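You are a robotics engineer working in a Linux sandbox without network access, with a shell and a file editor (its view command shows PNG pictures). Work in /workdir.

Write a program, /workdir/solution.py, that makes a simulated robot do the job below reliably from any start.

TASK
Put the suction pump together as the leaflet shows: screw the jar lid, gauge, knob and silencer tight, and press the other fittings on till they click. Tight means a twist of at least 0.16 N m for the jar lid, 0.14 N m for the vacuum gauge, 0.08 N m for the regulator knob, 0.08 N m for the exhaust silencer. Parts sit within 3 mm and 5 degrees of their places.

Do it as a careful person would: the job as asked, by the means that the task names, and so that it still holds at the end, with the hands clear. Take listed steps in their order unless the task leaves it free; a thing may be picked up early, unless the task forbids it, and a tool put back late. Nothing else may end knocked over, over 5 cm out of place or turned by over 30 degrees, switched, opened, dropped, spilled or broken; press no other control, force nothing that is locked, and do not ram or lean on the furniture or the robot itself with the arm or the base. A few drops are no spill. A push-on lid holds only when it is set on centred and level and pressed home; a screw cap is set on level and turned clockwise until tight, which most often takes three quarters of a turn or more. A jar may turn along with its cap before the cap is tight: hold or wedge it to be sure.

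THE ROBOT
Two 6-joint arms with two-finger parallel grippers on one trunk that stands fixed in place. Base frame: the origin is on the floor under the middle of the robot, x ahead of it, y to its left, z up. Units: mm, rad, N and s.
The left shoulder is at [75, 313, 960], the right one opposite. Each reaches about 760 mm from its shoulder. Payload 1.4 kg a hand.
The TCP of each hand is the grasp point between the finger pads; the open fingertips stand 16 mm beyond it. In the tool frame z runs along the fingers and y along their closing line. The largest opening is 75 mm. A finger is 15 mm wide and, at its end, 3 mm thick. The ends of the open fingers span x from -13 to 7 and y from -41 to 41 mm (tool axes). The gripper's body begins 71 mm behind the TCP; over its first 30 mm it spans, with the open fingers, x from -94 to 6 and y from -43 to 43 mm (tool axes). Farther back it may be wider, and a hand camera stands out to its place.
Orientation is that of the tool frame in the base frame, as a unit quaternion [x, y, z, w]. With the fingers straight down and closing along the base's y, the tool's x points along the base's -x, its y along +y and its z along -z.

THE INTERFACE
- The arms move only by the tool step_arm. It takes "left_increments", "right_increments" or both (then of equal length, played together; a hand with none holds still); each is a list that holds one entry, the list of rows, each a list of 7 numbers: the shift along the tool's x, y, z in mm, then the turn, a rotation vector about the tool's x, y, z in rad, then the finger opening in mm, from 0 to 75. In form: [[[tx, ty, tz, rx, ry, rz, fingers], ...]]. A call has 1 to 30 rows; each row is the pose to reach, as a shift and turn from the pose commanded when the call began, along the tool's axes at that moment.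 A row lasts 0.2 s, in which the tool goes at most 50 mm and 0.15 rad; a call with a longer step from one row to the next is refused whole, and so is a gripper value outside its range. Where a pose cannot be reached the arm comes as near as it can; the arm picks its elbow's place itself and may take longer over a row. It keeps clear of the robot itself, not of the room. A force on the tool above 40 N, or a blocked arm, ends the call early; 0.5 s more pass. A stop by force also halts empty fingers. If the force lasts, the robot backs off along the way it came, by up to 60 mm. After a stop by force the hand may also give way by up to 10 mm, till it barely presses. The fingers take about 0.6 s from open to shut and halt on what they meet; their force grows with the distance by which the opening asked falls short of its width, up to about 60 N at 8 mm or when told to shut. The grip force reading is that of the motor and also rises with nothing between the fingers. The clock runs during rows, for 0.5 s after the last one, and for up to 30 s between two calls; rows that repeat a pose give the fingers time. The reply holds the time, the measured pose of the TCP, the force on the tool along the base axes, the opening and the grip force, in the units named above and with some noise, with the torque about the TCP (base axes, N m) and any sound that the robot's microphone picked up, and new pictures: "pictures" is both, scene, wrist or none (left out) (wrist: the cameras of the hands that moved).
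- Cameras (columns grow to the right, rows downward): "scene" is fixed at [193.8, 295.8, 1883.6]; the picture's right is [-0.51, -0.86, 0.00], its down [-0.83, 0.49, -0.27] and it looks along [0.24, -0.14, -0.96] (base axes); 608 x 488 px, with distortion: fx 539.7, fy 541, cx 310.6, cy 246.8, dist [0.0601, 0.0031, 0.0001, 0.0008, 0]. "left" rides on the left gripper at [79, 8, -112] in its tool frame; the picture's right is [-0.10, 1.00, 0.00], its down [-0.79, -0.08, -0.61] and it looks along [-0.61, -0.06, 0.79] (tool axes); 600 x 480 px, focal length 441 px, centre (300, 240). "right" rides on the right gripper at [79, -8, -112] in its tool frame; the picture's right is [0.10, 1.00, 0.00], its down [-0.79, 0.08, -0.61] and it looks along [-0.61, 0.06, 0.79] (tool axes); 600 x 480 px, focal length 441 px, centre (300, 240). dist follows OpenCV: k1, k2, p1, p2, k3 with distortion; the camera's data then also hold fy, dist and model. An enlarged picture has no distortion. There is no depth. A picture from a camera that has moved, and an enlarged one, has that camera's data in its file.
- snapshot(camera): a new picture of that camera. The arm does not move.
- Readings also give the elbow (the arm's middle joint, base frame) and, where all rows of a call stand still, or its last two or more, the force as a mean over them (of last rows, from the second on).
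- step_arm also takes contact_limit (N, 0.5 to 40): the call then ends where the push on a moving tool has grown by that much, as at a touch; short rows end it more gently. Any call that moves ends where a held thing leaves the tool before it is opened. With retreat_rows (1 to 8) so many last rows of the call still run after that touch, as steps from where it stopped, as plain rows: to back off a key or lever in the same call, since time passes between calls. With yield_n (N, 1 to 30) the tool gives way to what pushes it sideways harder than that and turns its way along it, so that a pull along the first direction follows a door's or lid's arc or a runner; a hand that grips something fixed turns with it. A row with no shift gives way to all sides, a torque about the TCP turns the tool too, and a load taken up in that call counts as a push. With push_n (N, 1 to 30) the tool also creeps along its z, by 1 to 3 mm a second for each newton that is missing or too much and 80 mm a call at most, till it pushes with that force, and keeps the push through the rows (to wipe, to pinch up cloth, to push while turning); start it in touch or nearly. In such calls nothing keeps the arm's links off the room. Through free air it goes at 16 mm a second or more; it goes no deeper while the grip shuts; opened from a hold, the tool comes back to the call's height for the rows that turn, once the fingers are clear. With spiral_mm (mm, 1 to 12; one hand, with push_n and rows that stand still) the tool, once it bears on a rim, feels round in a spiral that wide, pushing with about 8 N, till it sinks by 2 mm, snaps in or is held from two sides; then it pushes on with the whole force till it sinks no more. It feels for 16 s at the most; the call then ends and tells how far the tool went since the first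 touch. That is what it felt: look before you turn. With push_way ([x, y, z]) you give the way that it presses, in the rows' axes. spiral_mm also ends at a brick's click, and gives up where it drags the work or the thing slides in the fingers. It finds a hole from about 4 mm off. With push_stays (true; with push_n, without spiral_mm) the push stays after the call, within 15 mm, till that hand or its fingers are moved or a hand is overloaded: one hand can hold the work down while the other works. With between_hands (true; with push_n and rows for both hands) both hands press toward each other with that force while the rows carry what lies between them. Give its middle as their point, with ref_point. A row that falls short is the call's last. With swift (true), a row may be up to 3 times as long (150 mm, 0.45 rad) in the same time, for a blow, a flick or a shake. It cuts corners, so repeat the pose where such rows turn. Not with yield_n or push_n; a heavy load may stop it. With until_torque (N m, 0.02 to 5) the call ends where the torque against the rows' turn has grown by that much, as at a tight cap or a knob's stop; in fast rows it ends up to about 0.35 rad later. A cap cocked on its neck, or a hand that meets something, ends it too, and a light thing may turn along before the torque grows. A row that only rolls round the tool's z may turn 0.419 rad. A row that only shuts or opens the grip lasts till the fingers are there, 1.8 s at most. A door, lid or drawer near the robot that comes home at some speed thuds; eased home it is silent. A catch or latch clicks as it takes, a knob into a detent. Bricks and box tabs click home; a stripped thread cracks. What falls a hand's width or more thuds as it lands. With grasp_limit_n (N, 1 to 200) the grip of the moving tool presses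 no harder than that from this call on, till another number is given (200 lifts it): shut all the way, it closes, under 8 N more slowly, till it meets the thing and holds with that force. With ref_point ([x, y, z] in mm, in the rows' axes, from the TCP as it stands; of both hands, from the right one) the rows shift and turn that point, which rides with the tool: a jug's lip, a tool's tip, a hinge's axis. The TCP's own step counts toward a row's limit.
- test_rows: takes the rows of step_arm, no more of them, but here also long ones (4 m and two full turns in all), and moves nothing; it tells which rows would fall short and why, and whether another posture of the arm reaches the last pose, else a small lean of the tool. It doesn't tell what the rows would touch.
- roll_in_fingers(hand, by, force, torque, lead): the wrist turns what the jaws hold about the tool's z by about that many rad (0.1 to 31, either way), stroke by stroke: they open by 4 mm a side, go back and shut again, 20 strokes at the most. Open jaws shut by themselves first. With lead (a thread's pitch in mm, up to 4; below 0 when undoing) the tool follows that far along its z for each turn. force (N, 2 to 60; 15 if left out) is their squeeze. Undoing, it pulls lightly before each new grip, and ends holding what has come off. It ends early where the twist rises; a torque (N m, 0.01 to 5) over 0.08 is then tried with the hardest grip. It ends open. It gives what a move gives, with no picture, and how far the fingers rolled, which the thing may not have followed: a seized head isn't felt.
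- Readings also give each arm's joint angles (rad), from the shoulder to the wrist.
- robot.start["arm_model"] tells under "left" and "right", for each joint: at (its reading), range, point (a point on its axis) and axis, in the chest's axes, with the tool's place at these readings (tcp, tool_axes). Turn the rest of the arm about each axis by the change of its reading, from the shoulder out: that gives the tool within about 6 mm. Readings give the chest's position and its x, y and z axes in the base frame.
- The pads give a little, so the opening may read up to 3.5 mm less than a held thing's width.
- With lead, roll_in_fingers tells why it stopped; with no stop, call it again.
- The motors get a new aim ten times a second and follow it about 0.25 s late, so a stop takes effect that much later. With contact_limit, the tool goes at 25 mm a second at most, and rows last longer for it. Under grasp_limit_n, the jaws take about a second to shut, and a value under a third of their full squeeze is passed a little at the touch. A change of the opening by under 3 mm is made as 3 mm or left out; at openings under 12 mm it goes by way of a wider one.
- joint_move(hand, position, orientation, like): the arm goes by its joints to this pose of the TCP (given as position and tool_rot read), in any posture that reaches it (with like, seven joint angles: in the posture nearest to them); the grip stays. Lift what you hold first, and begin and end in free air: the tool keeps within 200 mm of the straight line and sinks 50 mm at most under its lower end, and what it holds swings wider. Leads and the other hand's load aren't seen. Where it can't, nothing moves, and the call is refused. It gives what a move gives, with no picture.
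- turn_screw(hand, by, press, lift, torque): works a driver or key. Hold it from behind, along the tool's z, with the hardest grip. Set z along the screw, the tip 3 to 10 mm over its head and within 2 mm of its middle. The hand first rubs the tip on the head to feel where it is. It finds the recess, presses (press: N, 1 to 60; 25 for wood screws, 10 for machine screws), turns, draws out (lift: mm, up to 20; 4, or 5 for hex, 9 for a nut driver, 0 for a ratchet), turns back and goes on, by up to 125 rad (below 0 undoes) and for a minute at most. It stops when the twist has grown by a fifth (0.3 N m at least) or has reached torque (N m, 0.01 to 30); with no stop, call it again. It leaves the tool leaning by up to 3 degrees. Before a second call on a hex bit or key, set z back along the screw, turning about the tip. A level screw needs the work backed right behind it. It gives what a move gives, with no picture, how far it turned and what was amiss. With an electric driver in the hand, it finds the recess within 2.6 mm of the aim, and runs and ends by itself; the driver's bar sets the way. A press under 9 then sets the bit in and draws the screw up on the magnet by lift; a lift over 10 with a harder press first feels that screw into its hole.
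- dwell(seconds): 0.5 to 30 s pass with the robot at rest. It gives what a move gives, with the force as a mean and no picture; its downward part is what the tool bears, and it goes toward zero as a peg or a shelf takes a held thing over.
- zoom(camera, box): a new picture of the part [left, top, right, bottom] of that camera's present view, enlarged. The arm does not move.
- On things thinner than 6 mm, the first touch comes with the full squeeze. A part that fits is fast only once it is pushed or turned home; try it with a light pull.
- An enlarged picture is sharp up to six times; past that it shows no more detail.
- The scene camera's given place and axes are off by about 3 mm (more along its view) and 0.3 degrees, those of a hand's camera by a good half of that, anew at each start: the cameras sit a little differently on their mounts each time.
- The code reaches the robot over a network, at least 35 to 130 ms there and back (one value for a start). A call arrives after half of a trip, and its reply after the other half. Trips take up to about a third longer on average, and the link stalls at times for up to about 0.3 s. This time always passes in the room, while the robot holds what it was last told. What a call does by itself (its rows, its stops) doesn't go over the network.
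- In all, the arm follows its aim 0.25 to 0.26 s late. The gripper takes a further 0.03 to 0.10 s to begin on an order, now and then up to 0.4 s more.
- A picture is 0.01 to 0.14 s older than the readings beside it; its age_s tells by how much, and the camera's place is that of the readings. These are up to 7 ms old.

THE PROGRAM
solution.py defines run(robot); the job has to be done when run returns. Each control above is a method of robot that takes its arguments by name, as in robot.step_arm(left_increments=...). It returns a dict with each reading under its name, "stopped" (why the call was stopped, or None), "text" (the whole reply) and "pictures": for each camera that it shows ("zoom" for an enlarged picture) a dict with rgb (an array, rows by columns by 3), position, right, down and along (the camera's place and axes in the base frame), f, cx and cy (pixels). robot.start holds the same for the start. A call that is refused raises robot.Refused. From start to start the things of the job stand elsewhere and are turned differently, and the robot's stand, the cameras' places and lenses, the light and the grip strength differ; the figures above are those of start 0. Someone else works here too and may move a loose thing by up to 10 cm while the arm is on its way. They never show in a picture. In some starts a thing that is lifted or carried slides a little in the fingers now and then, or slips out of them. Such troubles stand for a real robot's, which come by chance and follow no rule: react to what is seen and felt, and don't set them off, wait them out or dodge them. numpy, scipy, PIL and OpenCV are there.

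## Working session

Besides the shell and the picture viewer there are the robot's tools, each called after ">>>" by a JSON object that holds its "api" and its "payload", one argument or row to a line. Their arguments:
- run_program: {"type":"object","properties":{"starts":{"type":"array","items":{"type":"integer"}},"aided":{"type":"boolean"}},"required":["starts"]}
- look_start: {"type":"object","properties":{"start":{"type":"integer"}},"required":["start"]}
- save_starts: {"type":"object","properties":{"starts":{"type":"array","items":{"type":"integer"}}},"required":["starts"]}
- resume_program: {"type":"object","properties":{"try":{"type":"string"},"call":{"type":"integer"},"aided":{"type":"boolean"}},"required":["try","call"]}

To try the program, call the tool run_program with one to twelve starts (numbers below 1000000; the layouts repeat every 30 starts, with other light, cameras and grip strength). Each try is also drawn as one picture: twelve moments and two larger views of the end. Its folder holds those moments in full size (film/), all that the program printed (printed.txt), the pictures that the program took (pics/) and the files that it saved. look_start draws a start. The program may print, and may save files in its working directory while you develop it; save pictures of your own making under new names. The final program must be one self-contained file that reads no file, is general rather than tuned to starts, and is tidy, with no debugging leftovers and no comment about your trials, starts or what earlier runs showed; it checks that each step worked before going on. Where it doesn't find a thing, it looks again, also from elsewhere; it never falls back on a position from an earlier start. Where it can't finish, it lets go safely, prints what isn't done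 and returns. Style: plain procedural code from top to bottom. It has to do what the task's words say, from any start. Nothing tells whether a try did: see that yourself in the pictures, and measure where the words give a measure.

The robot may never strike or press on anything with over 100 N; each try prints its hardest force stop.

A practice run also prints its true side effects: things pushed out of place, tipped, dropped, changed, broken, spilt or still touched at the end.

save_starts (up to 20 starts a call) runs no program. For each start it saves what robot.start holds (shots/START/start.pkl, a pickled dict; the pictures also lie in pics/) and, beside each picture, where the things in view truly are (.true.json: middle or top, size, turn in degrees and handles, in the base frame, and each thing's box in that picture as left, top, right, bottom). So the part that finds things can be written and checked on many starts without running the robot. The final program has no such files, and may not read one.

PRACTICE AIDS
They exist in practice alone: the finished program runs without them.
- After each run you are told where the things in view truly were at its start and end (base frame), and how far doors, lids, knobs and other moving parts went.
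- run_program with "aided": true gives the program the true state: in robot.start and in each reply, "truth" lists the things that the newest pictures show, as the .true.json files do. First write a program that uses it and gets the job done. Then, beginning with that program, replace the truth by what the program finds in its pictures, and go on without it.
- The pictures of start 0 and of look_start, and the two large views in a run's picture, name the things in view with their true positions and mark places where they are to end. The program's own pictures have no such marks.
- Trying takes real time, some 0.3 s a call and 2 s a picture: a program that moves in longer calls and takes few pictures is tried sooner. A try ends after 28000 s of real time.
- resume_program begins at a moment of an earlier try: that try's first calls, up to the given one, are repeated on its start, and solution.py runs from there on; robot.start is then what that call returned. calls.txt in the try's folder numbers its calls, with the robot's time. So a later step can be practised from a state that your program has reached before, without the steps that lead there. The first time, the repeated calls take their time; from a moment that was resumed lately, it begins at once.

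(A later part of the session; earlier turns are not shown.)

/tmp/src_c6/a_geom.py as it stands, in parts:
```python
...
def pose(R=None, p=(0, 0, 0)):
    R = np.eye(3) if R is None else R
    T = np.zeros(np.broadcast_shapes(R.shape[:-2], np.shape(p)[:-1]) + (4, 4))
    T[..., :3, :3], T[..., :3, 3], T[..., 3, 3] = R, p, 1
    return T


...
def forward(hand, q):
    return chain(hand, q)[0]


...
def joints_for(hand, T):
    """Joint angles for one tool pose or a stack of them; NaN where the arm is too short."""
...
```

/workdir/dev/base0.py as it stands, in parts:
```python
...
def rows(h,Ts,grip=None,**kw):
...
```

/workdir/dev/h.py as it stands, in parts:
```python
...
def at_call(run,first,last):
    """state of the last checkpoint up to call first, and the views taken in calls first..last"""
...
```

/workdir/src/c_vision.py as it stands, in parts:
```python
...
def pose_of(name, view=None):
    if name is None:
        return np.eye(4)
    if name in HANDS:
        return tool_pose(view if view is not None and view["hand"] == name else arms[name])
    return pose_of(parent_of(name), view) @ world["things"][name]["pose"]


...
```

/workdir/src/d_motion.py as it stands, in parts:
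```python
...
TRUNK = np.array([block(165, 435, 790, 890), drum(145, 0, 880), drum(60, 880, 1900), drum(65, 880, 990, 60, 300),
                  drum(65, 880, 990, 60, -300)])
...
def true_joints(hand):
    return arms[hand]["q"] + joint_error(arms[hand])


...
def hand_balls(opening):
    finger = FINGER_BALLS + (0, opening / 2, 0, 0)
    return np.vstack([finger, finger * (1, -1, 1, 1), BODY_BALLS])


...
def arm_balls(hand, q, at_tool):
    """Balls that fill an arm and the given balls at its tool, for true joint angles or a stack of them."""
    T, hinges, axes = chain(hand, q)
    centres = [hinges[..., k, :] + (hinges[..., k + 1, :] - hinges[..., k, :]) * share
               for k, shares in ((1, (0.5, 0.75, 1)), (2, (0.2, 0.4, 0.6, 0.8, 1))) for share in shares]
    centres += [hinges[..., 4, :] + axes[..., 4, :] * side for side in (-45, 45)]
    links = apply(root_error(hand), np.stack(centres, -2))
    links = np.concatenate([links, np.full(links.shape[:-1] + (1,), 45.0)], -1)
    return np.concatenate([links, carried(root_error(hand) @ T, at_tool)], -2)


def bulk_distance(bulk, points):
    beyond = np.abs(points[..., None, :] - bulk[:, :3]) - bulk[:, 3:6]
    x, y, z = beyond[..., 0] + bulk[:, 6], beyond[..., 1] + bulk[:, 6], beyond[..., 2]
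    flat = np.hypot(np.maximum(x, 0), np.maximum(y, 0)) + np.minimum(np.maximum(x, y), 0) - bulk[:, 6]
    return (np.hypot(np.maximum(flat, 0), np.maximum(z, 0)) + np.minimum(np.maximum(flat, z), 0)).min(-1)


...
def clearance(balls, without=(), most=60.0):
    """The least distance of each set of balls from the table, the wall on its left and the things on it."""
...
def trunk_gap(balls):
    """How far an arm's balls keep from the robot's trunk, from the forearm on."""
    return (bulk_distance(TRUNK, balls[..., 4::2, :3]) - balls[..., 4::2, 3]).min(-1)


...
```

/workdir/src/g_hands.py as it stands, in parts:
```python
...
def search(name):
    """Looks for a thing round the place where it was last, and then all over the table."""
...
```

```bash
cd /workdir && sed -n 85,92p runs/039_start43/o.txt | cut -c1-150; cat > /tmp/a.py <<'E'
exec(open('/workdir/dev/h.py').read())
for run,ks in (('039_start43',(232,234,235,238,366)),('036_start37',(742,))):
    M,log=pickle.load(open(f'/workdir/runs/{run}/log.pkl','rb'));by={m['n']:m for m in M}
    for k in ks:
        if k not in by: continue
        at_call(run,k-1,k);m=by[k];h=m['hand'];q=true_joints(h);B=arm_balls(h,q,hand_balls(40))
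        print(run,k,m['by'],q.round(2),pose_of(h)[:3,3].round(),'trunk %.0f'%trunk_gap(B),log[k][2][h+'_elbow'])
        if k==234: print(B[:10].round().tolist());print([round(float(clearance(B[i:i+1]))) for i in range(10)],bulk_distance(TRUNK,B[:10,:3]).round()-45,clearance(B[10:],['silencer']))
        for l in log[k][2]['text'].splitlines():
            if 'reach' in l:
                print(l[60:400]);rows=np.array(log[k][1][h+'_increments'][0]);T=forward(h,m['c0'])@pose(Rotation.from_rotvec(rows[:,3:6]).as_matrix(),rows[:,:3]);Q=joints_for(h,T)
                B=arm_balls(h,Q,hand_balls(40));D=bulk_distance(TRUNK,B[:,4:,:3])-B[:,4:,3];print(D.min(1).round());j=D.min(1).argmin();print(B[j,4+D[j].argmin()].round(),4+D[j].argmin())
E
python /tmp/a.py
```

```text
   seat lid 0.54  d[0 0 0] tilt 0/0
 449 #230 == silencer None
 449 #230 grasp right 0 63 17 None
 461 #233 look r pump 0.00/0 d[4 0 0] tilt 90/90 e1
 463 #234 TEXT the right forearm leant on something, up to 14 N
 467 #238 trim [-2.  -3.7 -3. ] -> [-0.7 -1.2 -2.4] 0.1deg 4
 468 #239 took 23.8 0.46/126 d[ 1 -2  0] tilt 90/90
 470 #240 == silencer right
039_start43 232 travel [ 0.6   0.83  1.65  1.12  1.88 -0.08] [ 314. -191.  798.] trunk 94 [233.9, -179.0, 1141.0]
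039_start43 234 glide [ 0.57  0.84  1.76  0.97  1.89 -0.09] [ 309. -208.  768.] trunk 76 [240.8, -182.9, 1137.2]
[[156.0, -235.0, 1050.0, 45.0], [196.0, -208.0, 1094.0, 45.0], [237.0, -181.0, 1138.0, 45.0], [268.0, -162.0, 1103.0, 45.0], [298.0, -143.0, 1067.0, 45.0], [328.0, -124.0, 1032.0, 45.0], [359.0, -105.0, 996.0, 45.0], [389.0, -86.0, 961.0, 45.0], [399.0, -81.0, 875.0, 45.0], [330.0, -125.0, 911.0, 45.0]]
[60, 60, 60, 60, 60, 60, 60, 60, 10, 60] [ 33.  99. 165. 171. 177. 171. 176. 190. 189. 121.] 2.4715979006231237
039_start43 235 trim [ 0.57  0.84  1.76  0.97  1.89 -0.09] [ 309. -208.  768.] trunk 76 [240.8, -182.9, 1137.2]
039_start43 238 trim [ 0.57  0.85  1.75  0.97  1.89 -0.09] [ 308. -210.  768.] trunk 77 [243.1, -183.1, 1136.1]
```

```bash
cd /workdir && ls runs/039_start43/film | head -20; python -c "
from PIL import Image
im=Image.open('/workdir/runs/039_start43/film.png');print(im.size)"
```

```text
00_0s.png
01_35s.png
02_75s.png
03_130s.png
04_201s.png
05_281s.png
06_391s.png
07_547s.png
08_753s.png
09_889s.png
10_1044s.png
11_1219s.png
(1280, 1000)
```

View /workdir/runs/039_start43/film.png

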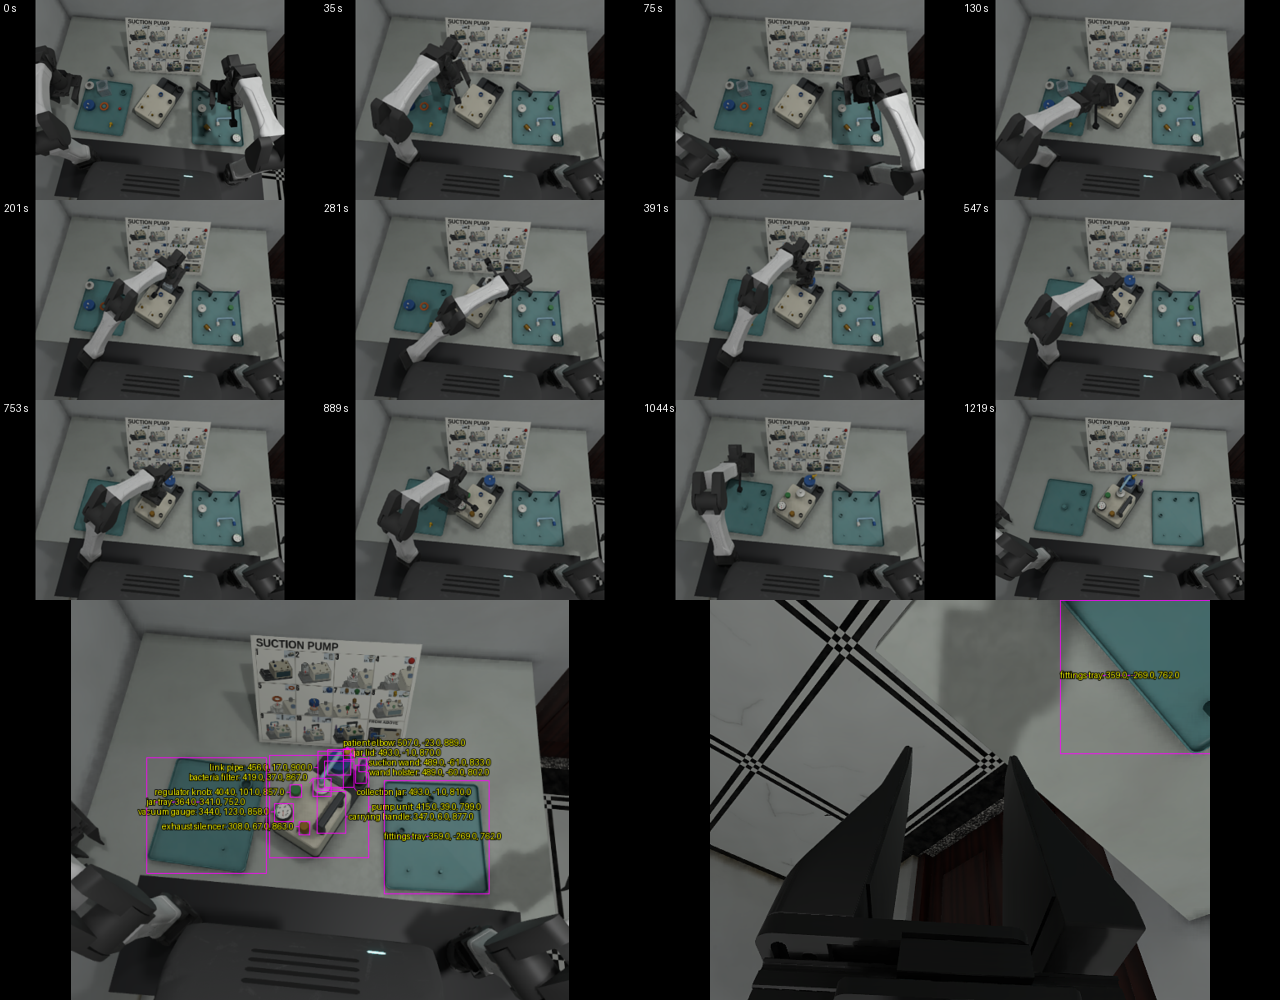

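```bash
cd /workdir && sed -i 's/for side in (-45, 45)\]/for side in (-45, 60)]/' src/d_motion.py && cat > /tmp/a.py <<'E'
exec(open('/workdir/dev/h.py').read())
import re
for d in sorted(glob.glob('/workdir/runs/03[5679]*')):
    M,log=pickle.load(open(d+'/log.pkl','rb'));by={m['n']:m['by'] for m in M};t=open(d+'/o.txt').read();m=re.search(r'#(\d+) == wand holster',t)
    if not m: continue
    e=int(m[1]);o=[]
    for k in list(range(e-6,e+1))+[max(log)]:
        T={x['name']:x for x in log[k][2].get('truth',[])}
        if k in by and 'suction wand' in T: o.append('%s %s/%s'%(by[k][:2],T['suction wand']['tilt'],T.get('wand holster',{}).get('tilt')))
    print(d[-11:],re.findall(r'grasp (\w+ \d+ -?\d+)',t[:m.start()])[-1],o,re.findall(r'bear 11 (\[.*?\] \S+ F \[.*?\])',t[:m.start()])[-1])
E
python /tmp/a.py | tr -d "'"
```

```text
035_start34 right 0 30 [tr 1/0, gl 0/0, gl 1/1, be 1/1, be 1/1, se 0/0, gl 0/0, tr 0/0] [-2.3 -1.1 -4.4] 0.3deg F [1. 1. 9.]
035_start41 right 1 -50 [tr 1/0, gl 1/0, gl 0/0, be 0/0, be 0/0, se 0/0, gl 0/0, tr 0/0] [1.  0.6 0.2] 0.4deg F [-2. -0. 10.]
036_start33 right 0 75 [tr 1/0, gl 1/0, gl 1/2, be 1/2, be 1/2, se 4/0, gl 4/0, tr 4/0] [-2.9 -4.7 -5.4] 1.5deg F [2. 2. 9.]
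036_start37 right 0 30 [tr 1/0, gl 1/0, gl 1/0, be 1/0, be 1/0, se 3/0, gl 3/0, tr 3/0] [-3.  -1.  -1.2] 0.4deg F [-0.  0.  8.]
037_start31 right 0 30 [tr 0/0, gl 0/0, gl 1/0, be 1/0, be 1/0, se 1/0, gl 2/0, tr 2/0] [-0.2 -1.4 -3.3] 0.2deg F [-3. -0.  9.]
037_start35 right 0 20 [tr 0/0, gl 1/0, gl 0/0, be 0/0, be 0/0, se 2/0, gl 2/0, tr 2/0] [-2.4 -1.9 -3. ] 0.7deg F [ 1.  1. 11.]
037_start36 right 0 48 [tr 1/0, gl 1/0, gl 1/0, be 1/0, be 1/0, se 2/0, gl 3/0, tr 3/0] [-4.8  0.3 -5.5] 0.5deg F [ 2.  0. 10.]
037_start38 right 0 20 [tr 0/0, gl 1/0, gl 0/0, be 0/0, be 0/0, se 1/0, gl 1/0, tr 1/0] [ 0.5 -1.7 -3.6] 0.3deg F [-1. -1.  7.]
039_start42 right 0 30 [tr 3/0, gl 3/0, gl 4/1, be 4/1, be 4/1, se 1/0, gl 1/0, tr 1/0] [-0.7 -2.2 -4.5] 0.4deg F [ 0. -0.  8.]
039_start43 right 0 30 [tr 2/0, gl 2/0, gl 2/0, be 2/0, be 2/0, se 3/0, gl 3/0, tr 3/0] [-0.  -0.7 -2.6] 0.2deg F [1. 0. 8.]
039_start44 right 1 -50 [gl 0/0, gl 1/0, be 1/0, be 1/0, se 3/0, gl 3/0, tr 3/0] [ 1.2 -1.2 -1.6] 0.7deg F [-1. -0.  8.]
039_start45 right 0 40 [tr 3/0, gl 1/0, gl 2/1, be 2/1, be 2/1, se 4/0, gl 4/0, tr 4/0] [-0.2 -1.9 -2.8] 0.3deg F [2. 0. 9.]
039_start46 right 0 20 [tr 1/0, gl 1/0, gl 1/0, be 1/0, be 1/0, se 0/0, gl 0/0, tr 0/0] [-0.8  1.2 -1.6] 0.5deg F [-1. -0.  7.]
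039_start47 right 0 48 [tr 2/0, gl 2/0, gl 2/0, be 2/0, be 2/0, se 3/0, gl 3/0, tr 3/0] [ 1.  -3.5 -1.8] 0.5deg F [ 0. -0.  8.]
039_start48 right 0 10 [tr 0/0, gl 0/0, gl 0/0, be 0/0, be 0/0, se 0/0, gl 0/0, tr 0/0] [-0.5  0.9 -1.5] 0.3deg F [-1.  0.  7.]
039_start49 left 0 63 [tr 1/0, gl 2/0, gl 2/1, be 2/1, be 2/1, se 5/0, gl 5/0, tr 5/0] [ 2.  -0.6 -1.3] 0.4deg F [ 0. -0.  8.]
```

```bash
cd /workdir && sed -n 1,100p src/a_geom.py | grep -v '^$' | cut -c1-150; grep -n "best_views" src/*.py | cut -c1-140
```

```text
"""Assembles the suction pump with two arms, guided by models fitted to the pictures.
Poses are 4 x 4 matrices in the base frame; lengths are in mm and angles in rad.
"""
from itertools import combinations
import cv2
import numpy as np
from scipy.optimize import minimize
from scipy.spatial.transform import Rotation
# ---------------------------------------------------------------- poses and arm kinematics
HANDS = ("left", "right")
SIDE = {"left": 1, "right": -1}
OTHER = {"left": "right", "right": "left"}
JOINT_LOW = np.array([-2.583, -1.536, 0.035, -1.536, 0.035, -2.059])
JOINT_HIGH = np.array([3.019, 2.059, 3.054, 1.536, 3.107, 2.059])
WRIST_TO_TCP = np.array([44.0, 0.0, 166.3])
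PAD = np.array([-1.5, 0, 8])
FLANGE = np.array([[0.0, 0, 1], [0, 1, 0], [-1, 0, 0]])
DOWN = np.diag([-1.0, 1, -1])
UP = np.array([0.0, 0, 1])
def rot_axis(k, angle):
    """The turn about the k-th axis, for one angle or an array of them."""
    i, j = (k + 1) % 3, (k + 2) % 3
    R = np.zeros(np.shape(angle) + (3, 3))
    R[..., k, k] = 1
    R[..., i, i] = R[..., j, j] = np.cos(angle)
    R[..., j, i] = np.sin(angle)
    R[..., i, j] = -R[..., j, i]
    return R
def rot_x(angle):
    return rot_axis(0, angle)
def rot_y(angle):
    return rot_axis(1, angle)
def rot_z(angle):
    return rot_axis(2, angle)
def rot_about(vector):
    return cv2.Rodrigues(np.array(vector, float))[0]
def rot_vector(R):
    return Rotation.from_matrix(R).as_rotvec()
def swing(a, b):
    """The shortest turn from one direction to another."""
    return rot_about(unit(np.cross(a, b)) * np.arctan2(length(np.cross(a, b)), a @ b))
def pose(R=None, p=(0, 0, 0)):
    R = np.eye(3) if R is None else R
    T = np.zeros(np.broadcast_shapes(R.shape[:-2], np.shape(p)[:-1]) + (4, 4))
    T[..., :3, :3], T[..., :3, 3], T[..., 3, 3] = R, p, 1
    return T
def inverse(T):
    return np.linalg.inv(T)
def apply(T, points):
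    """Points carried by one pose, or by each of a stack of poses."""
    if T.ndim > 2:
        return points @ np.swapaxes(T[..., :3, :3], -1, -2) + T[..., None, :3, 3]
    return np.asarray(points, float) @ T[:3, :3].T + T[:3, 3]
def shifted(T, shift):
    return pose(T[..., :3, :3], T[..., :3, 3] + shift)
def nudged(T, step):
    """T shifted by step[:3] and turned about its own origin by step[3:], in base axes."""
    return pose(rot_about(step[3:]) @ T[:3, :3], T[:3, 3] + step[:3])
def difference(A, B):
    """The step that nudges B to A."""
    return np.r_[A[:3, 3] - B[:3, 3], rot_vector(A[:3, :3] @ B[:3, :3].T)]
def unit(v):
    v = np.asarray(v, float)
    return v / (np.linalg.norm(v, axis=-1, keepdims=True) + 1e-12)
def length(v):
    return float(np.linalg.norm(v))
src/c_vision.py:417:def best_views(views, point, count):
src/c_vision.py:448:            near = best_views(views, peak, 4 if name in PARTS else 12)
src/c_vision.py:472:    views = copies(best_views(views, middle_of(name), 4))
src/c_vision.py:488:        near = best_views(views, middle_of(name), 4)
src/e_survey.py:101:                share, count = fit(copies(best_views(views, T[:3, 3], 8)), {name: FIXED}, (1,), steady=True)[name]
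src/g_hands.py:77:    near = best_views(views, middle_of(name), 4)
```

```bash
cd /workdir && wc -l src/*.py dev/*.py dev/*.sh && cat src/a_geom.py
```

```text
   164 src/a_geom.py
    24 src/b2_colours.py
   216 src/b_shapes.py
   498 src/c_vision.py
   338 src/d_motion.py
   161 src/e_survey.py
   352 src/f_plan.py
   480 src/g_hands.py
   128 src/h_main.py
    77 dev/base0.py
    17 dev/body.py
    13 dev/cal1.py
    47 dev/cal2.py
    26 dev/col.py
    18 dev/col2.py
    61 dev/dims.py
    29 dev/dims2.py
    24 dev/drop.py
    55 dev/dry.py
    12 dev/ed.py
    10 dev/ey.py
    14 dev/far.py
    16 dev/fb.py
    12 dev/find1.py
    13 dev/find2.py
    29 dev/fit1.py
    18 dev/fit2.py
    34 dev/fit3.py
    13 dev/ft.py
     2 dev/full.py
     8 dev/g1.py
   142 dev/g_hands_old.py
   123 dev/h.py
    20 dev/held.py
     7 dev/jm.py
    20 dev/lb.py
     6 dev/lb2.py
    12 dev/lf.py
     9 dev/lk.py
    23 dev/lm.py
    13 dev/ly.py
    15 dev/m1.py
   148 dev/mesh0.py
     8 dev/mv.py
     9 dev/pl.py
    24 dev/pl2.py
    14 dev/pl3.py
    12 dev/pl4.py
    18 dev/rb.py
    32 dev/rect.py
    14 dev/rests.py
     5 dev/rt.py
    25 dev/s.py
    11 dev/sv.py
     6 dev/t1.py
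    11 dev/t2.py
    10 dev/t3.py
    10 dev/tm.py
     8 dev/tr.py
    10 dev/why.py
   104 dev/wrap.py
    19 dev/zooms.py
    10 dev/zshow.py
     1 dev/dryall.sh
     1 dev/lb.sh
     6 dev/mk.sh
     2 dev/q.sh
  3817 total
"""Assembles the suction pump with two arms, guided by models fitted to the pictures.

Poses are 4 x 4 matrices in the base frame; lengths are in mm and angles in rad.
"""
from itertools import combinations

import cv2
import numpy as np
from scipy.optimize import minimize
from scipy.spatial.transform import Rotation

# ---------------------------------------------------------------- poses and arm kinematics

HANDS = ("left", "right")
SIDE = {"left": 1, "right": -1}
OTHER = {"left": "right", "right": "left"}
JOINT_LOW = np.array([-2.583, -1.536, 0.035, -1.536, 0.035, -2.059])
JOINT_HIGH = np.array([3.019, 2.059, 3.054, 1.536, 3.107, 2.059])
WRIST_TO_TCP = np.array([44.0, 0.0, 166.3])
PAD = np.array([-1.5, 0, 8])
FLANGE = np.array([[0.0, 0, 1], [0, 1, 0], [-1, 0, 0]])
DOWN = np.diag([-1.0, 1, -1])
UP = np.array([0.0, 0, 1])


def rot_axis(k, angle):
    """The turn about the k-th axis, for one angle or an array of them."""
    i, j = (k + 1) % 3, (k + 2) % 3
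    R = np.zeros(np.shape(angle) + (3, 3))
    R[..., k, k] = 1
    R[..., i, i] = R[..., j, j] = np.cos(angle)
    R[..., j, i] = np.sin(angle)
    R[..., i, j] = -R[..., j, i]
    return R


def rot_x(angle):
    return rot_axis(0, angle)


def rot_y(angle):
    return rot_axis(1, angle)


def rot_z(angle):
    return rot_axis(2, angle)


def rot_about(vector):
    return cv2.Rodrigues(np.array(vector, float))[0]


def rot_vector(R):
    return Rotation.from_matrix(R).as_rotvec()


def swing(a, b):
    """The shortest turn from one direction to another."""
    return rot_about(unit(np.cross(a, b)) * np.arctan2(length(np.cross(a, b)), a @ b))


def pose(R=None, p=(0, 0, 0)):
    R = np.eye(3) if R is None else R
    T = np.zeros(np.broadcast_shapes(R.shape[:-2], np.shape(p)[:-1]) + (4, 4))
    T[..., :3, :3], T[..., :3, 3], T[..., 3, 3] = R, p, 1
    return T


def inverse(T):
    return np.linalg.inv(T)


def apply(T, points):
    """Points carried by one pose, or by each of a stack of poses."""
    if T.ndim > 2:
        return points @ np.swapaxes(T[..., :3, :3], -1, -2) + T[..., None, :3, 3]
    return np.asarray(points, float) @ T[:3, :3].T + T[:3, 3]


def shifted(T, shift):
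    return pose(T[..., :3, :3], T[..., :3, 3] + shift)


def nudged(T, step):
    """T shifted by step[:3] and turned about its own origin by step[3:], in base axes."""
    return pose(rot_about(step[3:]) @ T[:3, :3], T[:3, 3] + step[:3])


def difference(A, B):
    """The step that nudges B to A."""
    return np.r_[A[:3, 3] - B[:3, 3], rot_vector(A[:3, :3] @ B[:3, :3].T)]


def unit(v):
    v = np.asarray(v, float)
    return v / (np.linalg.norm(v, axis=-1, keepdims=True) + 1e-12)


def length(v):
    return float(np.linalg.norm(v))


def heading(T):
    return np.arctan2(T[1, 0], T[0, 0])


def tilt(T):
    return np.arccos(np.clip(T[2, 2], -1, 1))


def wrapped(a, period=2 * np.pi):
    return (a + period / 2) % period - period / 2


def shoulder(hand):
    return np.array([60.0, 300.0 * SIDE[hand], 960.0])


def chain(hand, q):
    """The tool's pose, and a point on and the direction of each joint's axis."""
    s = SIDE[hand]
    R1 = rot_z(-s * q[..., 0])
    R2 = R1 @ rot_y(q[..., 1])
    R3 = R2 @ rot_y(q[..., 2] - np.pi / 2)
    R4 = R3 @ rot_y(q[..., 3])
    R5 = R4 @ rot_z(s * (q[..., 4] - np.pi / 2))
    R6 = R5 @ rot_x(-s * q[..., 5]) @ FLANGE
    links = [0 * R1[..., 0], 20 * R1[..., 0], 264 * R2[..., 2], R3 @ (245, 0, 60), 74 * R4[..., 0], 0 * R1[..., 0]]
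    points = shoulder(hand) + np.cumsum(np.stack(links, -2), -2)
    axes = np.stack([-s * R1[..., 2], R1[..., 1], R1[..., 1], R1[..., 1], s * R4[..., 2], -s * R5[..., 0]], -2)
    return pose(R6, points[..., 5, :] + R6 @ WRIST_TO_TCP), points, axes


def forward(hand, q):
    return chain(hand, q)[0]


def jacobian(hand, q, point=(0, 0, 0)):
    """How each joint shifts a point of the tool, and turns the tool."""
    T, hinges, axes = chain(hand, q)
    return np.swapaxes(np.concatenate([np.cross(axes, apply(T, np.array([point])) - hinges), axes], -1), -1, -2)


def joints_for(hand, T):
    """Joint angles for one tool pose or a stack of them; NaN where the arm is too short."""
    s = SIDE[hand]
    R = T[..., :3, :3]
    w = T[..., :3, 3] - R @ WRIST_TO_TCP - shoulder(hand)
    bearing = np.arctan2(w[..., 1], w[..., 0])
    M = R @ FLANGE.T
    c, n = np.cos(bearing)[..., None], np.sin(bearing)[..., None]
    ahead, across = c * M[..., 0, :] + n * M[..., 1, :], c * M[..., 1, :] - n * M[..., 0, :]
    pitch = np.arctan2(-M[..., 2, 0], ahead[..., 0])
    r = np.hypot(w[..., 0], w[..., 1]) - 20 - 74 * np.cos(pitch)
    z = w[..., 2] + 74 * np.sin(pitch)
    upper, fore = 264, np.hypot(245, 60)
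    cosine = (r * r + z * z - upper ** 2 - fore ** 2) / (2 * upper * fore)
    bend = np.arccos(np.where(np.abs(cosine) < 1, cosine, np.nan))
    q2 = np.arctan2(r, z) - np.arctan2(fore * np.sin(bend), upper + fore * np.cos(bend))
    q3 = bend + np.arctan2(60, 245)
    q5 = np.pi / 2 + s * np.arcsin(np.clip(across[..., 0], -1, 1))
    q6 = s * np.arctan2(across[..., 2], across[..., 1])
    return np.stack([-s * bearing, q2, q3, pitch - q2 - q3 + np.pi / 2, q5, q6], -1)
```

```bash
cd /workdir && cat src/b_shapes.py src/b2_colours.py
```

```text
# ---------------------------------------------------------------- shapes of the things

TABLE_Z = 740.0
(BARE, TEAL, CREAM, DARK, BLUE, BRASS, WHITE, GREY, GLASS, RED, ORANGE, YELLOW, GREEN, PURPLE, SKY, BRONZE, STEEL,
 BLACK, CASE, SLATE) = range(20)


def loft(rings, colours):
    """A skin of quads over successive rings of points, with one colour or one for each band."""
    rings = np.array(rings, float)
    count, n = rings.shape[:2]
    beside = np.roll(rings, -1, 1)
    quads = np.stack([rings[:-1], beside[:-1], beside[1:], rings[1:]], 2).reshape(-1, 4, 3)
    normals = unit(np.cross(quads[:, 2] - quads[:, 0], quads[:, 3] - quads[:, 1]))
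    colour = np.repeat(np.broadcast_to(colours, count - 1), n)
    index = np.arange(len(quads)).reshape(count - 1, n)
    faces = np.vstack([np.c_[index[1:].ravel(), index[:-1].ravel()], np.c_[np.roll(index, 1, 1).ravel(), index.ravel()]])
    sharp = ((normals[faces[:, 0]] * normals[faces[:, 1]]).sum(1) < 0.88) | (colour[faces[:, 0]] != colour[faces[:, 1]])
    return {"quads": quads, "normals": normals, "colour": colour, "faces": faces, "sharp": sharp,
            "a": np.vstack([rings[1:-1].reshape(-1, 3), rings[:-1].reshape(-1, 3)]),
            "b": np.vstack([beside[1:-1].reshape(-1, 3), rings[1:].reshape(-1, 3)])}


def circle(radius, n):
    t = np.arange(n) * 2 * np.pi / n
    return (1 + (np.pi / n) ** 2 / 3) * radius * np.c_[np.cos(t), np.sin(t), np.zeros(n)]


def lathe(profile, colours, at=(0, 0, 0), turn=None):
    """A round body from (radius, height) pairs, listed upward along its outside."""
    n = 32 if max(r for r, _ in profile) > 11 else 20
    return loft([apply(pose(turn, at), circle(r, n) + (0, 0, z)) for r, z in profile], colours)


def slab(half_x, half_y, corner, profile, colours, at=(0, 0, 0), turn=None):
    """A box with rounded corners from (inset, height) pairs; an inset of None closes a face."""
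    n = 6 if corner else 1
    t = (np.arange(4)[:, None] * np.pi / 2 + np.linspace(0, np.pi / 2, n)).ravel()
    signs = np.repeat([[1, 1], [-1, 1], [-1, -1], [1, -1]], n, 0)
    rings = []
    for inset, z in profile:
        xy = np.zeros((4 * n, 2))
        if inset is not None:
            r = max(corner - inset, 0) if corner else 0
            xy = signs * (half_x - inset - r, half_y - inset - r) + r * np.c_[np.cos(t), np.sin(t)]
        rings.append(apply(pose(turn, at), np.c_[xy, np.full(4 * n, z)]))
    return loft(rings, colours)


def socket(outer, mouth, bore, height, colour, at):
    return lathe([(bore, 0), (outer, 0), (outer, height), (mouth, height), (bore, height - mouth + bore - 0.1),
                  (bore, 0), (outer, 0)], colour, at)


def peg(radius, height, colour, at):
    return lathe([(0, 0), (radius, 0), (radius, height - 1.8), (radius - 1.3, height), (0, height)], colour, at)


def drum(radius, low, high, x=0, y=0):
    """An upright cylinder for clearance tests: middle, half sizes and corner radius."""
    return (x, y, (low + high) / 2, radius, radius, (high - low) / 2, radius)


def block(half_x, half_y, low, high, x=0, y=0, corner=0):
    return (x, y, (low + high) / 2, half_x, half_y, (high - low) / 2, corner)


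def shape(lofts, bulk):
    """The lofts are what cameras see of a thing, the bulk is what hands keep clear of."""
    starts = np.cumsum([0] + [len(piece["quads"]) for piece in lofts])
    whole = {key: np.concatenate([piece[key] for piece in lofts]) for key in lofts[0]}
    whole["faces"] = np.concatenate([piece["faces"] + start for piece, start in zip(lofts, starts)])
    corners = np.unique(whole["quads"].reshape(-1, 3).round(2), axis=0)
    middle = (corners.min(0) + corners.max(0)) / 2
    whole.update(groups=list(zip(starts[:-1], starts[1:])), bulk=np.array(bulk, float), corners=corners, middle=middle,
                 radius=np.linalg.norm(corners - middle, axis=1).max())
    return whole


BASE, DECK = 20.3, 103.8
POCKET, HOLSTER_SOCKET, FILTER_PORT = (-87.8, 0.0, BASE), (-111.8, 54.0, BASE), (-4.8, 0.0, DECK)
KNOB_STUD, GAUGE_STUD, SILENCER_STUD = (38.1, -50.0, DECK), (102.0, -42.0, DECK), (108.0, 24.0, DECK)
HANDLE_SOCKETS = ((3.2, 59.9, DECK), (87.1, 59.9, DECK))


def pump_shape():
    lofts = [slab(134.8, 74.8, 13, [(None, 4.5), (0, 4.5), (0, 18), (2, BASE), (None, BASE)], DARK),
             slab(86.4, 74, 13, [(None, BASE), (0, BASE), (0, DECK - 4), (3.3, DECK), (None, DECK)], CREAM, (47.5, 0, 0)),
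             slab(32.3, 32.3, 0, [(3.9, 0), (0, 0), (0, 34.7), (1, 34.7), (3.9, 31.7), (3.9, 0), (0, 0)], DARK, POCKET),
             socket(15.8, 14.8, 12.2, 24.7, DARK, HOLSTER_SOCKET), socket(10.7, 8.6, 6.2, 12.2, BLUE, FILTER_PORT),
             peg(3.9, 11.4, BRASS, KNOB_STUD), peg(6.1, 11.4, BRASS, GAUGE_STUD), peg(5, 11.4, BRASS, SILENCER_STUD)]
    lofts += [socket(9.2, 8.4, 5.8, 15.1, DARK, at) for at in HANDLE_SOCKETS]
    bulk = [block(135, 75, 0, 21, corner=13), block(86.5, 74, 0, DECK, 47.6, 0, 13), block(32.3, 32.3, 0, 55, *POCKET[:2]),
            drum(16, 0, 45, *HOLSTER_SOCKET[:2]), drum(10.7, 90, 116, *FILTER_PORT[:2]), drum(4, 90, 114.5, *KNOB_STUD[:2]),
            drum(6, 90, 114.5, *GAUGE_STUD[:2]), drum(5, 90, 114.5, *SILENCER_STUD[:2])]
    return shape(lofts, bulk + [drum(9.2, 90, 119, *at[:2]) for at in HANDLE_SOCKETS])


def tray_shape(sockets, pegs):
    lofts = [slab(130, 150, 12.8, [(None, 0), (0.2, 0), (0, 11.7), (3.7, 11.7), (4, 6), (4.5, 5), (5.5, 4.3), (7, 4), (None, 4)],
                  TEAL)]
    lofts += [socket(r, r - 2.4, r - 2.8, h, TEAL, (x, y, 4)) for x, y, r, h in sockets]
    lofts += [peg(r, h, TEAL, (x, y, 4)) for x, y, r, h in pegs]
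    bulk = [block(130, 150, -20, 4, corner=12)] + [drum(r, 0, 4 + h, x, y) for x, y, r, h in sockets + pegs]
    bulk += [block(2, 150, 0, 12, s * 128, 0) for s in (-1, 1)] + [block(130, 2, 0, 12, 0, s * 148) for s in (-1, 1)]
    return shape(lofts, bulk)


def pipe_shape(bend=9.5, tube=5.9):
    stations = [(0, -41.5, 20)]
    for side, angles in ((-1, np.linspace(0, np.pi / 2, 6)), (1, np.linspace(np.pi / 2, np.pi, 6))):
        stations += [(a, side * (41.5 - bend) - bend * np.cos(a), 47.2 - tube - bend + bend * np.sin(a)) for a in angles]
    stations.append((np.pi, 41.5, 20))
    lofts = [loft([apply(pose(rot_y(a), (x, 0, z)), circle(tube, 16)) for a, x, z in stations], SKY)]
    for x, r, bore, colour in ((-41.5, 7.7, 4.2, BLUE), (41.5, 9, 5.7, WHITE)):
        lofts.append(lathe([(0, 14), (bore, 14), (bore, 2.5), (r - 1, 0), (r, 0), (r, 17), (tube + 0.3, 20), (0, 20)],
                           colour, (x, 0, 0)))
    return shape(lofts, [block(45, 6, 36, 48, corner=6), drum(7.7, 0, 19, -41.5), drum(9.2, 0, 19, 41.5),
                         drum(6, 0, 41, -41.5), drum(6, 0, 41, 41.5)])


def handle_shape():
    lofts = [slab(50.9, 8.8, 3, [(None, 51), (3, 51), (0.9, 51.9), (0, 54), (0, 62), (0.9, 64.1), (3, 65), (None, 65)], SLATE)]
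    lofts += [lathe([(0, 0), (4.3, 0), (5.4, 1.8), (5.4, 15.7), (7.9, 15.7), (7.9, 51)], SLATE, (x, 0, 0)) for x in (-42, 42)]
    bulk = [block(51, 9, 51, 65, corner=3)] + [drum(r, low, 55, x) for x in (-42, 42) for r, low in ((5.5, 0), (8, 15))]
    return shape(lofts, bulk)


SHAPES = {
    "pump": pump_shape(),
    "jar tray": tray_shape([(85, 90, 16, 20), (85, -5, 8, 4)], [(0, -5, 19, 10), (0, -5, 12, 18), (60.3, -95, 3.2, 12)]),
    "fittings tray": tray_shape([(-87, 100, 9.5, 15.5), (-3, 100, 9.5, 15.5), (85, 100, 7.3, 39.5), (-85, 5, 10.4, 14)],
                                [(-70.3, -100, 3.2, 14), (12.9, -100, 4.3, 14)]),
    "leaflet": shape([slab(210, 2, 0, [(None, 0), (0, 0), (0, 318), (None, 318)], WHITE, (0, -94, 2), rot_x(-0.61))],
                     [block(210, 97 - 0.35 * z, z, z + 53, 0, 0.35 * z) for z in range(0, 265, 53)]),
    "jar": shape([slab(28, 28, 0, [(None, 0), (0, 0), (0, 84), (None, 84)], GLASS),
                  lathe([(20.5, 84), (24, 84), (24, 99.3), (22, 99.3), (20.5, 98), (20.5, 84)], GLASS)],
                 [block(28, 28, 0, 84), drum(24, 70, 100)]),
    "cage": shape([lathe([(0, 0), (11, 0), (12, 1.5), (12, 30), (17, 30), (19.5, 33), (19.5, 36), (24, 36), (24, 38), (12, 38),
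                          (11.9, 48), (10.5, 48), (9, 45), (9, 3), (0, 3)], WHITE)],
                  [drum(12, 0, 48), drum(19.5, 30, 38), drum(24, 36, 38)]),
    "ball": shape([lathe([(7.9 * np.sin(a), 8 - 7.9 * np.cos(a)) for a in np.linspace(0, np.pi, 13)], RED)], [drum(8, 1, 15)]),
    "gasket": shape([lathe([(14, 0), (23.8, 0), (23.8, 5), (14, 5), (14, 0), (23.8, 0)], ORANGE)], [drum(24, 0, 5)]),
    "lid": shape([lathe([(0, 22), (24.5, 22), (24.5, 2.5), (27, 0), (29, 0), (29, 24), (27.4, 26.3), (0, 26.3)], BLUE),
                  peg(4, 13.3, WHITE, (0, 0, 26.3)), peg(4, 13.3, WHITE, (0, -20.3, 26.3))],
                 [drum(29, 0, 26), drum(4, 20, 40), drum(4, 20, 40, 0, -20)]),
    "silencer": shape([lathe([(0, 11), (5.2, 11), (5.2, 2.5), (8, 0), (10.5, 0), (10.5, 11.7), (11, 11.7), (12.5, 13.5), (12.5, 36),
                              (9.6, 40), (0, 40)], [STEEL] * 5 + [BRONZE] * 5)], [drum(10.5, 0, 20), drum(12.5, 13, 40)]),
    "knob": shape([lathe([(0, 11), (4.2, 11), (4.2, 2.5), (7, 0), (9.7, 0), (9.7, 12), (12, 12), (14, 14), (14, 25.2), (12, 28),
                          (0, 28)], GREEN)], [drum(10, 0, 20), drum(14, 12, 28)]),
    "gauge": shape([lathe([(0, 11), (6.3, 11), (6.3, 2.5), (9, 0), (11.4, 0), (11.4, 12), (19, 12), (21.8, 14.5), (21.8, 28.6),
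                           (20.7, 30), (19.6, 30), (0, 30)], [BRASS] * 5 + [CASE] * 5 + [WHITE])],
                   [drum(11.4, 0, 20), drum(22, 13, 30)]),
    "elbow": shape([lathe([(0, 14), (4.2, 14), (4.2, 2.5), (6.3, 0), (7, 0), (7, 23.5), (5.3, 26), (0, 26)], YELLOW),
                    lathe([(4.5, 4), (4.5, 12), (3, 20), (0, 20)], YELLOW, (0, 0, 19.7), rot_x(np.pi / 2))],
                   [drum(7, 0, 26), block(4.5, 10, 14.5, 23.5, 0, -10)]),
    "filter": shape([lathe([(0, 0), (4.7, 0), (5.9, 1.8), (5.9, 12), (22, 16.5), (22, 19.5), (22, 23.7), (22, 26.5), (7, 32),
                            (5.4, 32), (5.4, 44), (4.2, 46), (0, 46)], [WHITE] * 5 + [GREEN] + [WHITE] * 6)],
                    [drum(5.9, 0, 46), drum(14, 14, 29.5), drum(22, 16.5, 26.5)]),
    "holster": shape([lathe([(0, 0), (10.5, 0), (11.9, 1.5), (11.9, 85), (10.4, 85), (8.6, 82.5), (8.6, 4), (0, 4)],
                            [GREY] * 6 + [BLACK])], [drum(12, 0, 85)]),
    "pipe": pipe_shape(),
    "wand": shape([lathe([(0, 0), (2.5, 0), (3.3, 2), (3.3, 62), (7.4, 72), (7.4, 120), (3.9, 124), (2.8, 138), (0, 138)], PURPLE)],
                  [drum(3.5, 0, 138), drum(7.5, 67, 122)]),
    "handle": handle_shape(),
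}
TRAYS = ("jar tray", "fittings tray")
LANDMARKS = ("pump",) + TRAYS
PARTS = ("jar", "cage", "ball", "gasket", "lid", "silencer", "knob", "gauge", "elbow", "filter", "holster", "pipe", "wand",
         "handle")


def kind(colours, fold, proof, leans=()):
    """A thing's telling colours, its symmetry about its axis (0 if round), how much outline proves it, and how it may lie."""
    rests = [np.eye(3)] + [rot_about(np.radians((*lean, 0))) for lean in leans]
    return {"colours": np.atleast_1d(colours), "period": 2 * np.pi / fold if fold else 0, "rests": rests, "proof": proof}


KINDS = {
    "pump": kind(CREAM, 1, 0.4),
    "jar tray": kind(TEAL, 2, 0.2),
    "fittings tray": kind(TEAL, 2, 0.2),
    "jar": kind(GLASS, 4, 0.3, ((90, 0),)),
    "cage": kind(WHITE, 0, 0.36, ((71, 0), (138, 0), (180, 0))),
    "ball": kind(RED, 0, 0.25),
    "gasket": kind(ORANGE, 0, 0.25),
    "lid": kind(BLUE, 1, 0.3, ((90, 0), (-152, 0), (0, 152), (0, -152))),
    "silencer": kind(BRONZE, 0, 0.25, ((90, 0), (180, 0))),
    "knob": kind(GREEN, 0, 0.3, ((73, 0), (90, 0), (180, 0))),
    "gauge": kind((WHITE, BRASS), 0, 0.28, ((54, 0), (90, 0), (180, 0))),
    "elbow": kind(YELLOW, 1, 0.3, ((18, 88), (18, -88), (180, 0))),
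    "filter": kind(WHITE, 0, 0.27, ((45, 0), (132, 0))),
    "holster": kind(GREY, 0, 0.36, ((90, 0),)),
    "pipe": kind(SKY, 1, 0.32, ((96, 0), (-96, 0))),
    "wand": kind(PURPLE, 0, 0.3, ((90, 0),)),
    "handle": kind(SLATE, 2, 0.32, ((88, 0), (180, 0))),
}

# Sections of a finger from root to tip: place along the tool's z, front and back along its x, inner and outer face.
FINGER = ((-61, 7.4, -100, 3, 24), (-49, 7.4, -100, 3, 21.5), (-39, 7.4, -68, 2.5, 16.6), (-17.3, 7.9, -35, 0.7, 6.85),
          (11.7, 6.7, -9, -0.1, 1.95), (14.0, 6.7, -4.5, -0.1, 0.9))
CAMERA_MOUNT = {hand: pose(rot_z(SIDE[hand] * 0.0975) @ rot_y(-0.6585) @ rot_z(np.pi / 2), (78, SIDE[hand] * 7.6, -112))
                for hand in HANDS}


def hand_shape(opening):
    lofts = [slab(52, 80, 0, [(None, -88), (0, -88), (0, -71), (None, -71)], BLACK, (-44, 0, 0))]
    for s in (-1, 1):
        rings = []
        for z, front, back, inner, outer in FINGER:
            low, high = sorted((s * (opening / 2 + inner), s * (opening / 2 + outer)))
            rings.append([(front, high, z), (back, high, z), (back, low, z), (front, low, z)])
        lofts.append(loft([[np.mean(rings[0], 0)] * 4] + rings + [[np.mean(rings[-1], 0)] * 4], BLACK))
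        lofts.append(slab(26, 32, 0, [(None, -72), (0, -72), (0, -62), (None, -62)], BLACK, (-44 + s * 25, s * (opening / 2 - 6), 0)))
    return shape(lofts, [])

# For each colour class, in logarithms: red over green, blue over green and brightness, then the spreads of these.
COLOURS = np.array([
    (-0.005, 0.000, 4.45, 0.008, 0.007, 0.28),  # bare
    (-0.310, 0.040, 4.15, 0.050, 0.012, 0.30),  # teal
    (0.030, -0.052, 4.50, 0.015, 0.014, 0.35),  # cream
    (-0.020, 0.030, 3.45, 0.025, 0.025, 0.30),  # dark
    (-0.390, 0.420, 3.85, 0.125, 0.075, 0.40),  # blue
    (0.240, -0.750, 4.05, 0.040, 0.170, 0.40),  # brass
    (0.023, 0.006, 4.65, 0.010, 0.008, 0.38),  # white
    (-0.055, 0.050, 4.00, 0.025, 0.011, 0.28),  # grey
    (-0.070, 0.058, 4.38, 0.035, 0.011, 0.17),  # glass
    (0.920, -0.080, 3.90, 0.160, 0.040, 0.30),  # red
    (0.570, -0.510, 4.10, 0.080, 0.080, 0.28),  # orange
    (0.170, -0.850, 4.13, 0.050, 0.220, 0.40),  # yellow
    (-0.570, -0.360, 3.80, 0.110, 0.075, 0.36),  # green
    (0.130, 0.400, 4.05, 0.065, 0.060, 0.28),  # purple
    (-0.180, 0.110, 4.42, 0.030, 0.018, 0.32),  # sky
    (0.300, -0.700, 4.00, 0.060, 0.170, 0.35),  # bronze
    (-0.020, 0.020, 4.30, 0.050, 0.030, 0.50),  # steel
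    (-0.010, 0.010, 3.40, 0.025, 0.020, 0.27),  # black
    (-0.120, 0.025, 3.65, 0.080, 0.022, 0.35),  # case
    (-0.050, 0.046, 3.55, 0.060, 0.016, 0.35),  # slate
])
```

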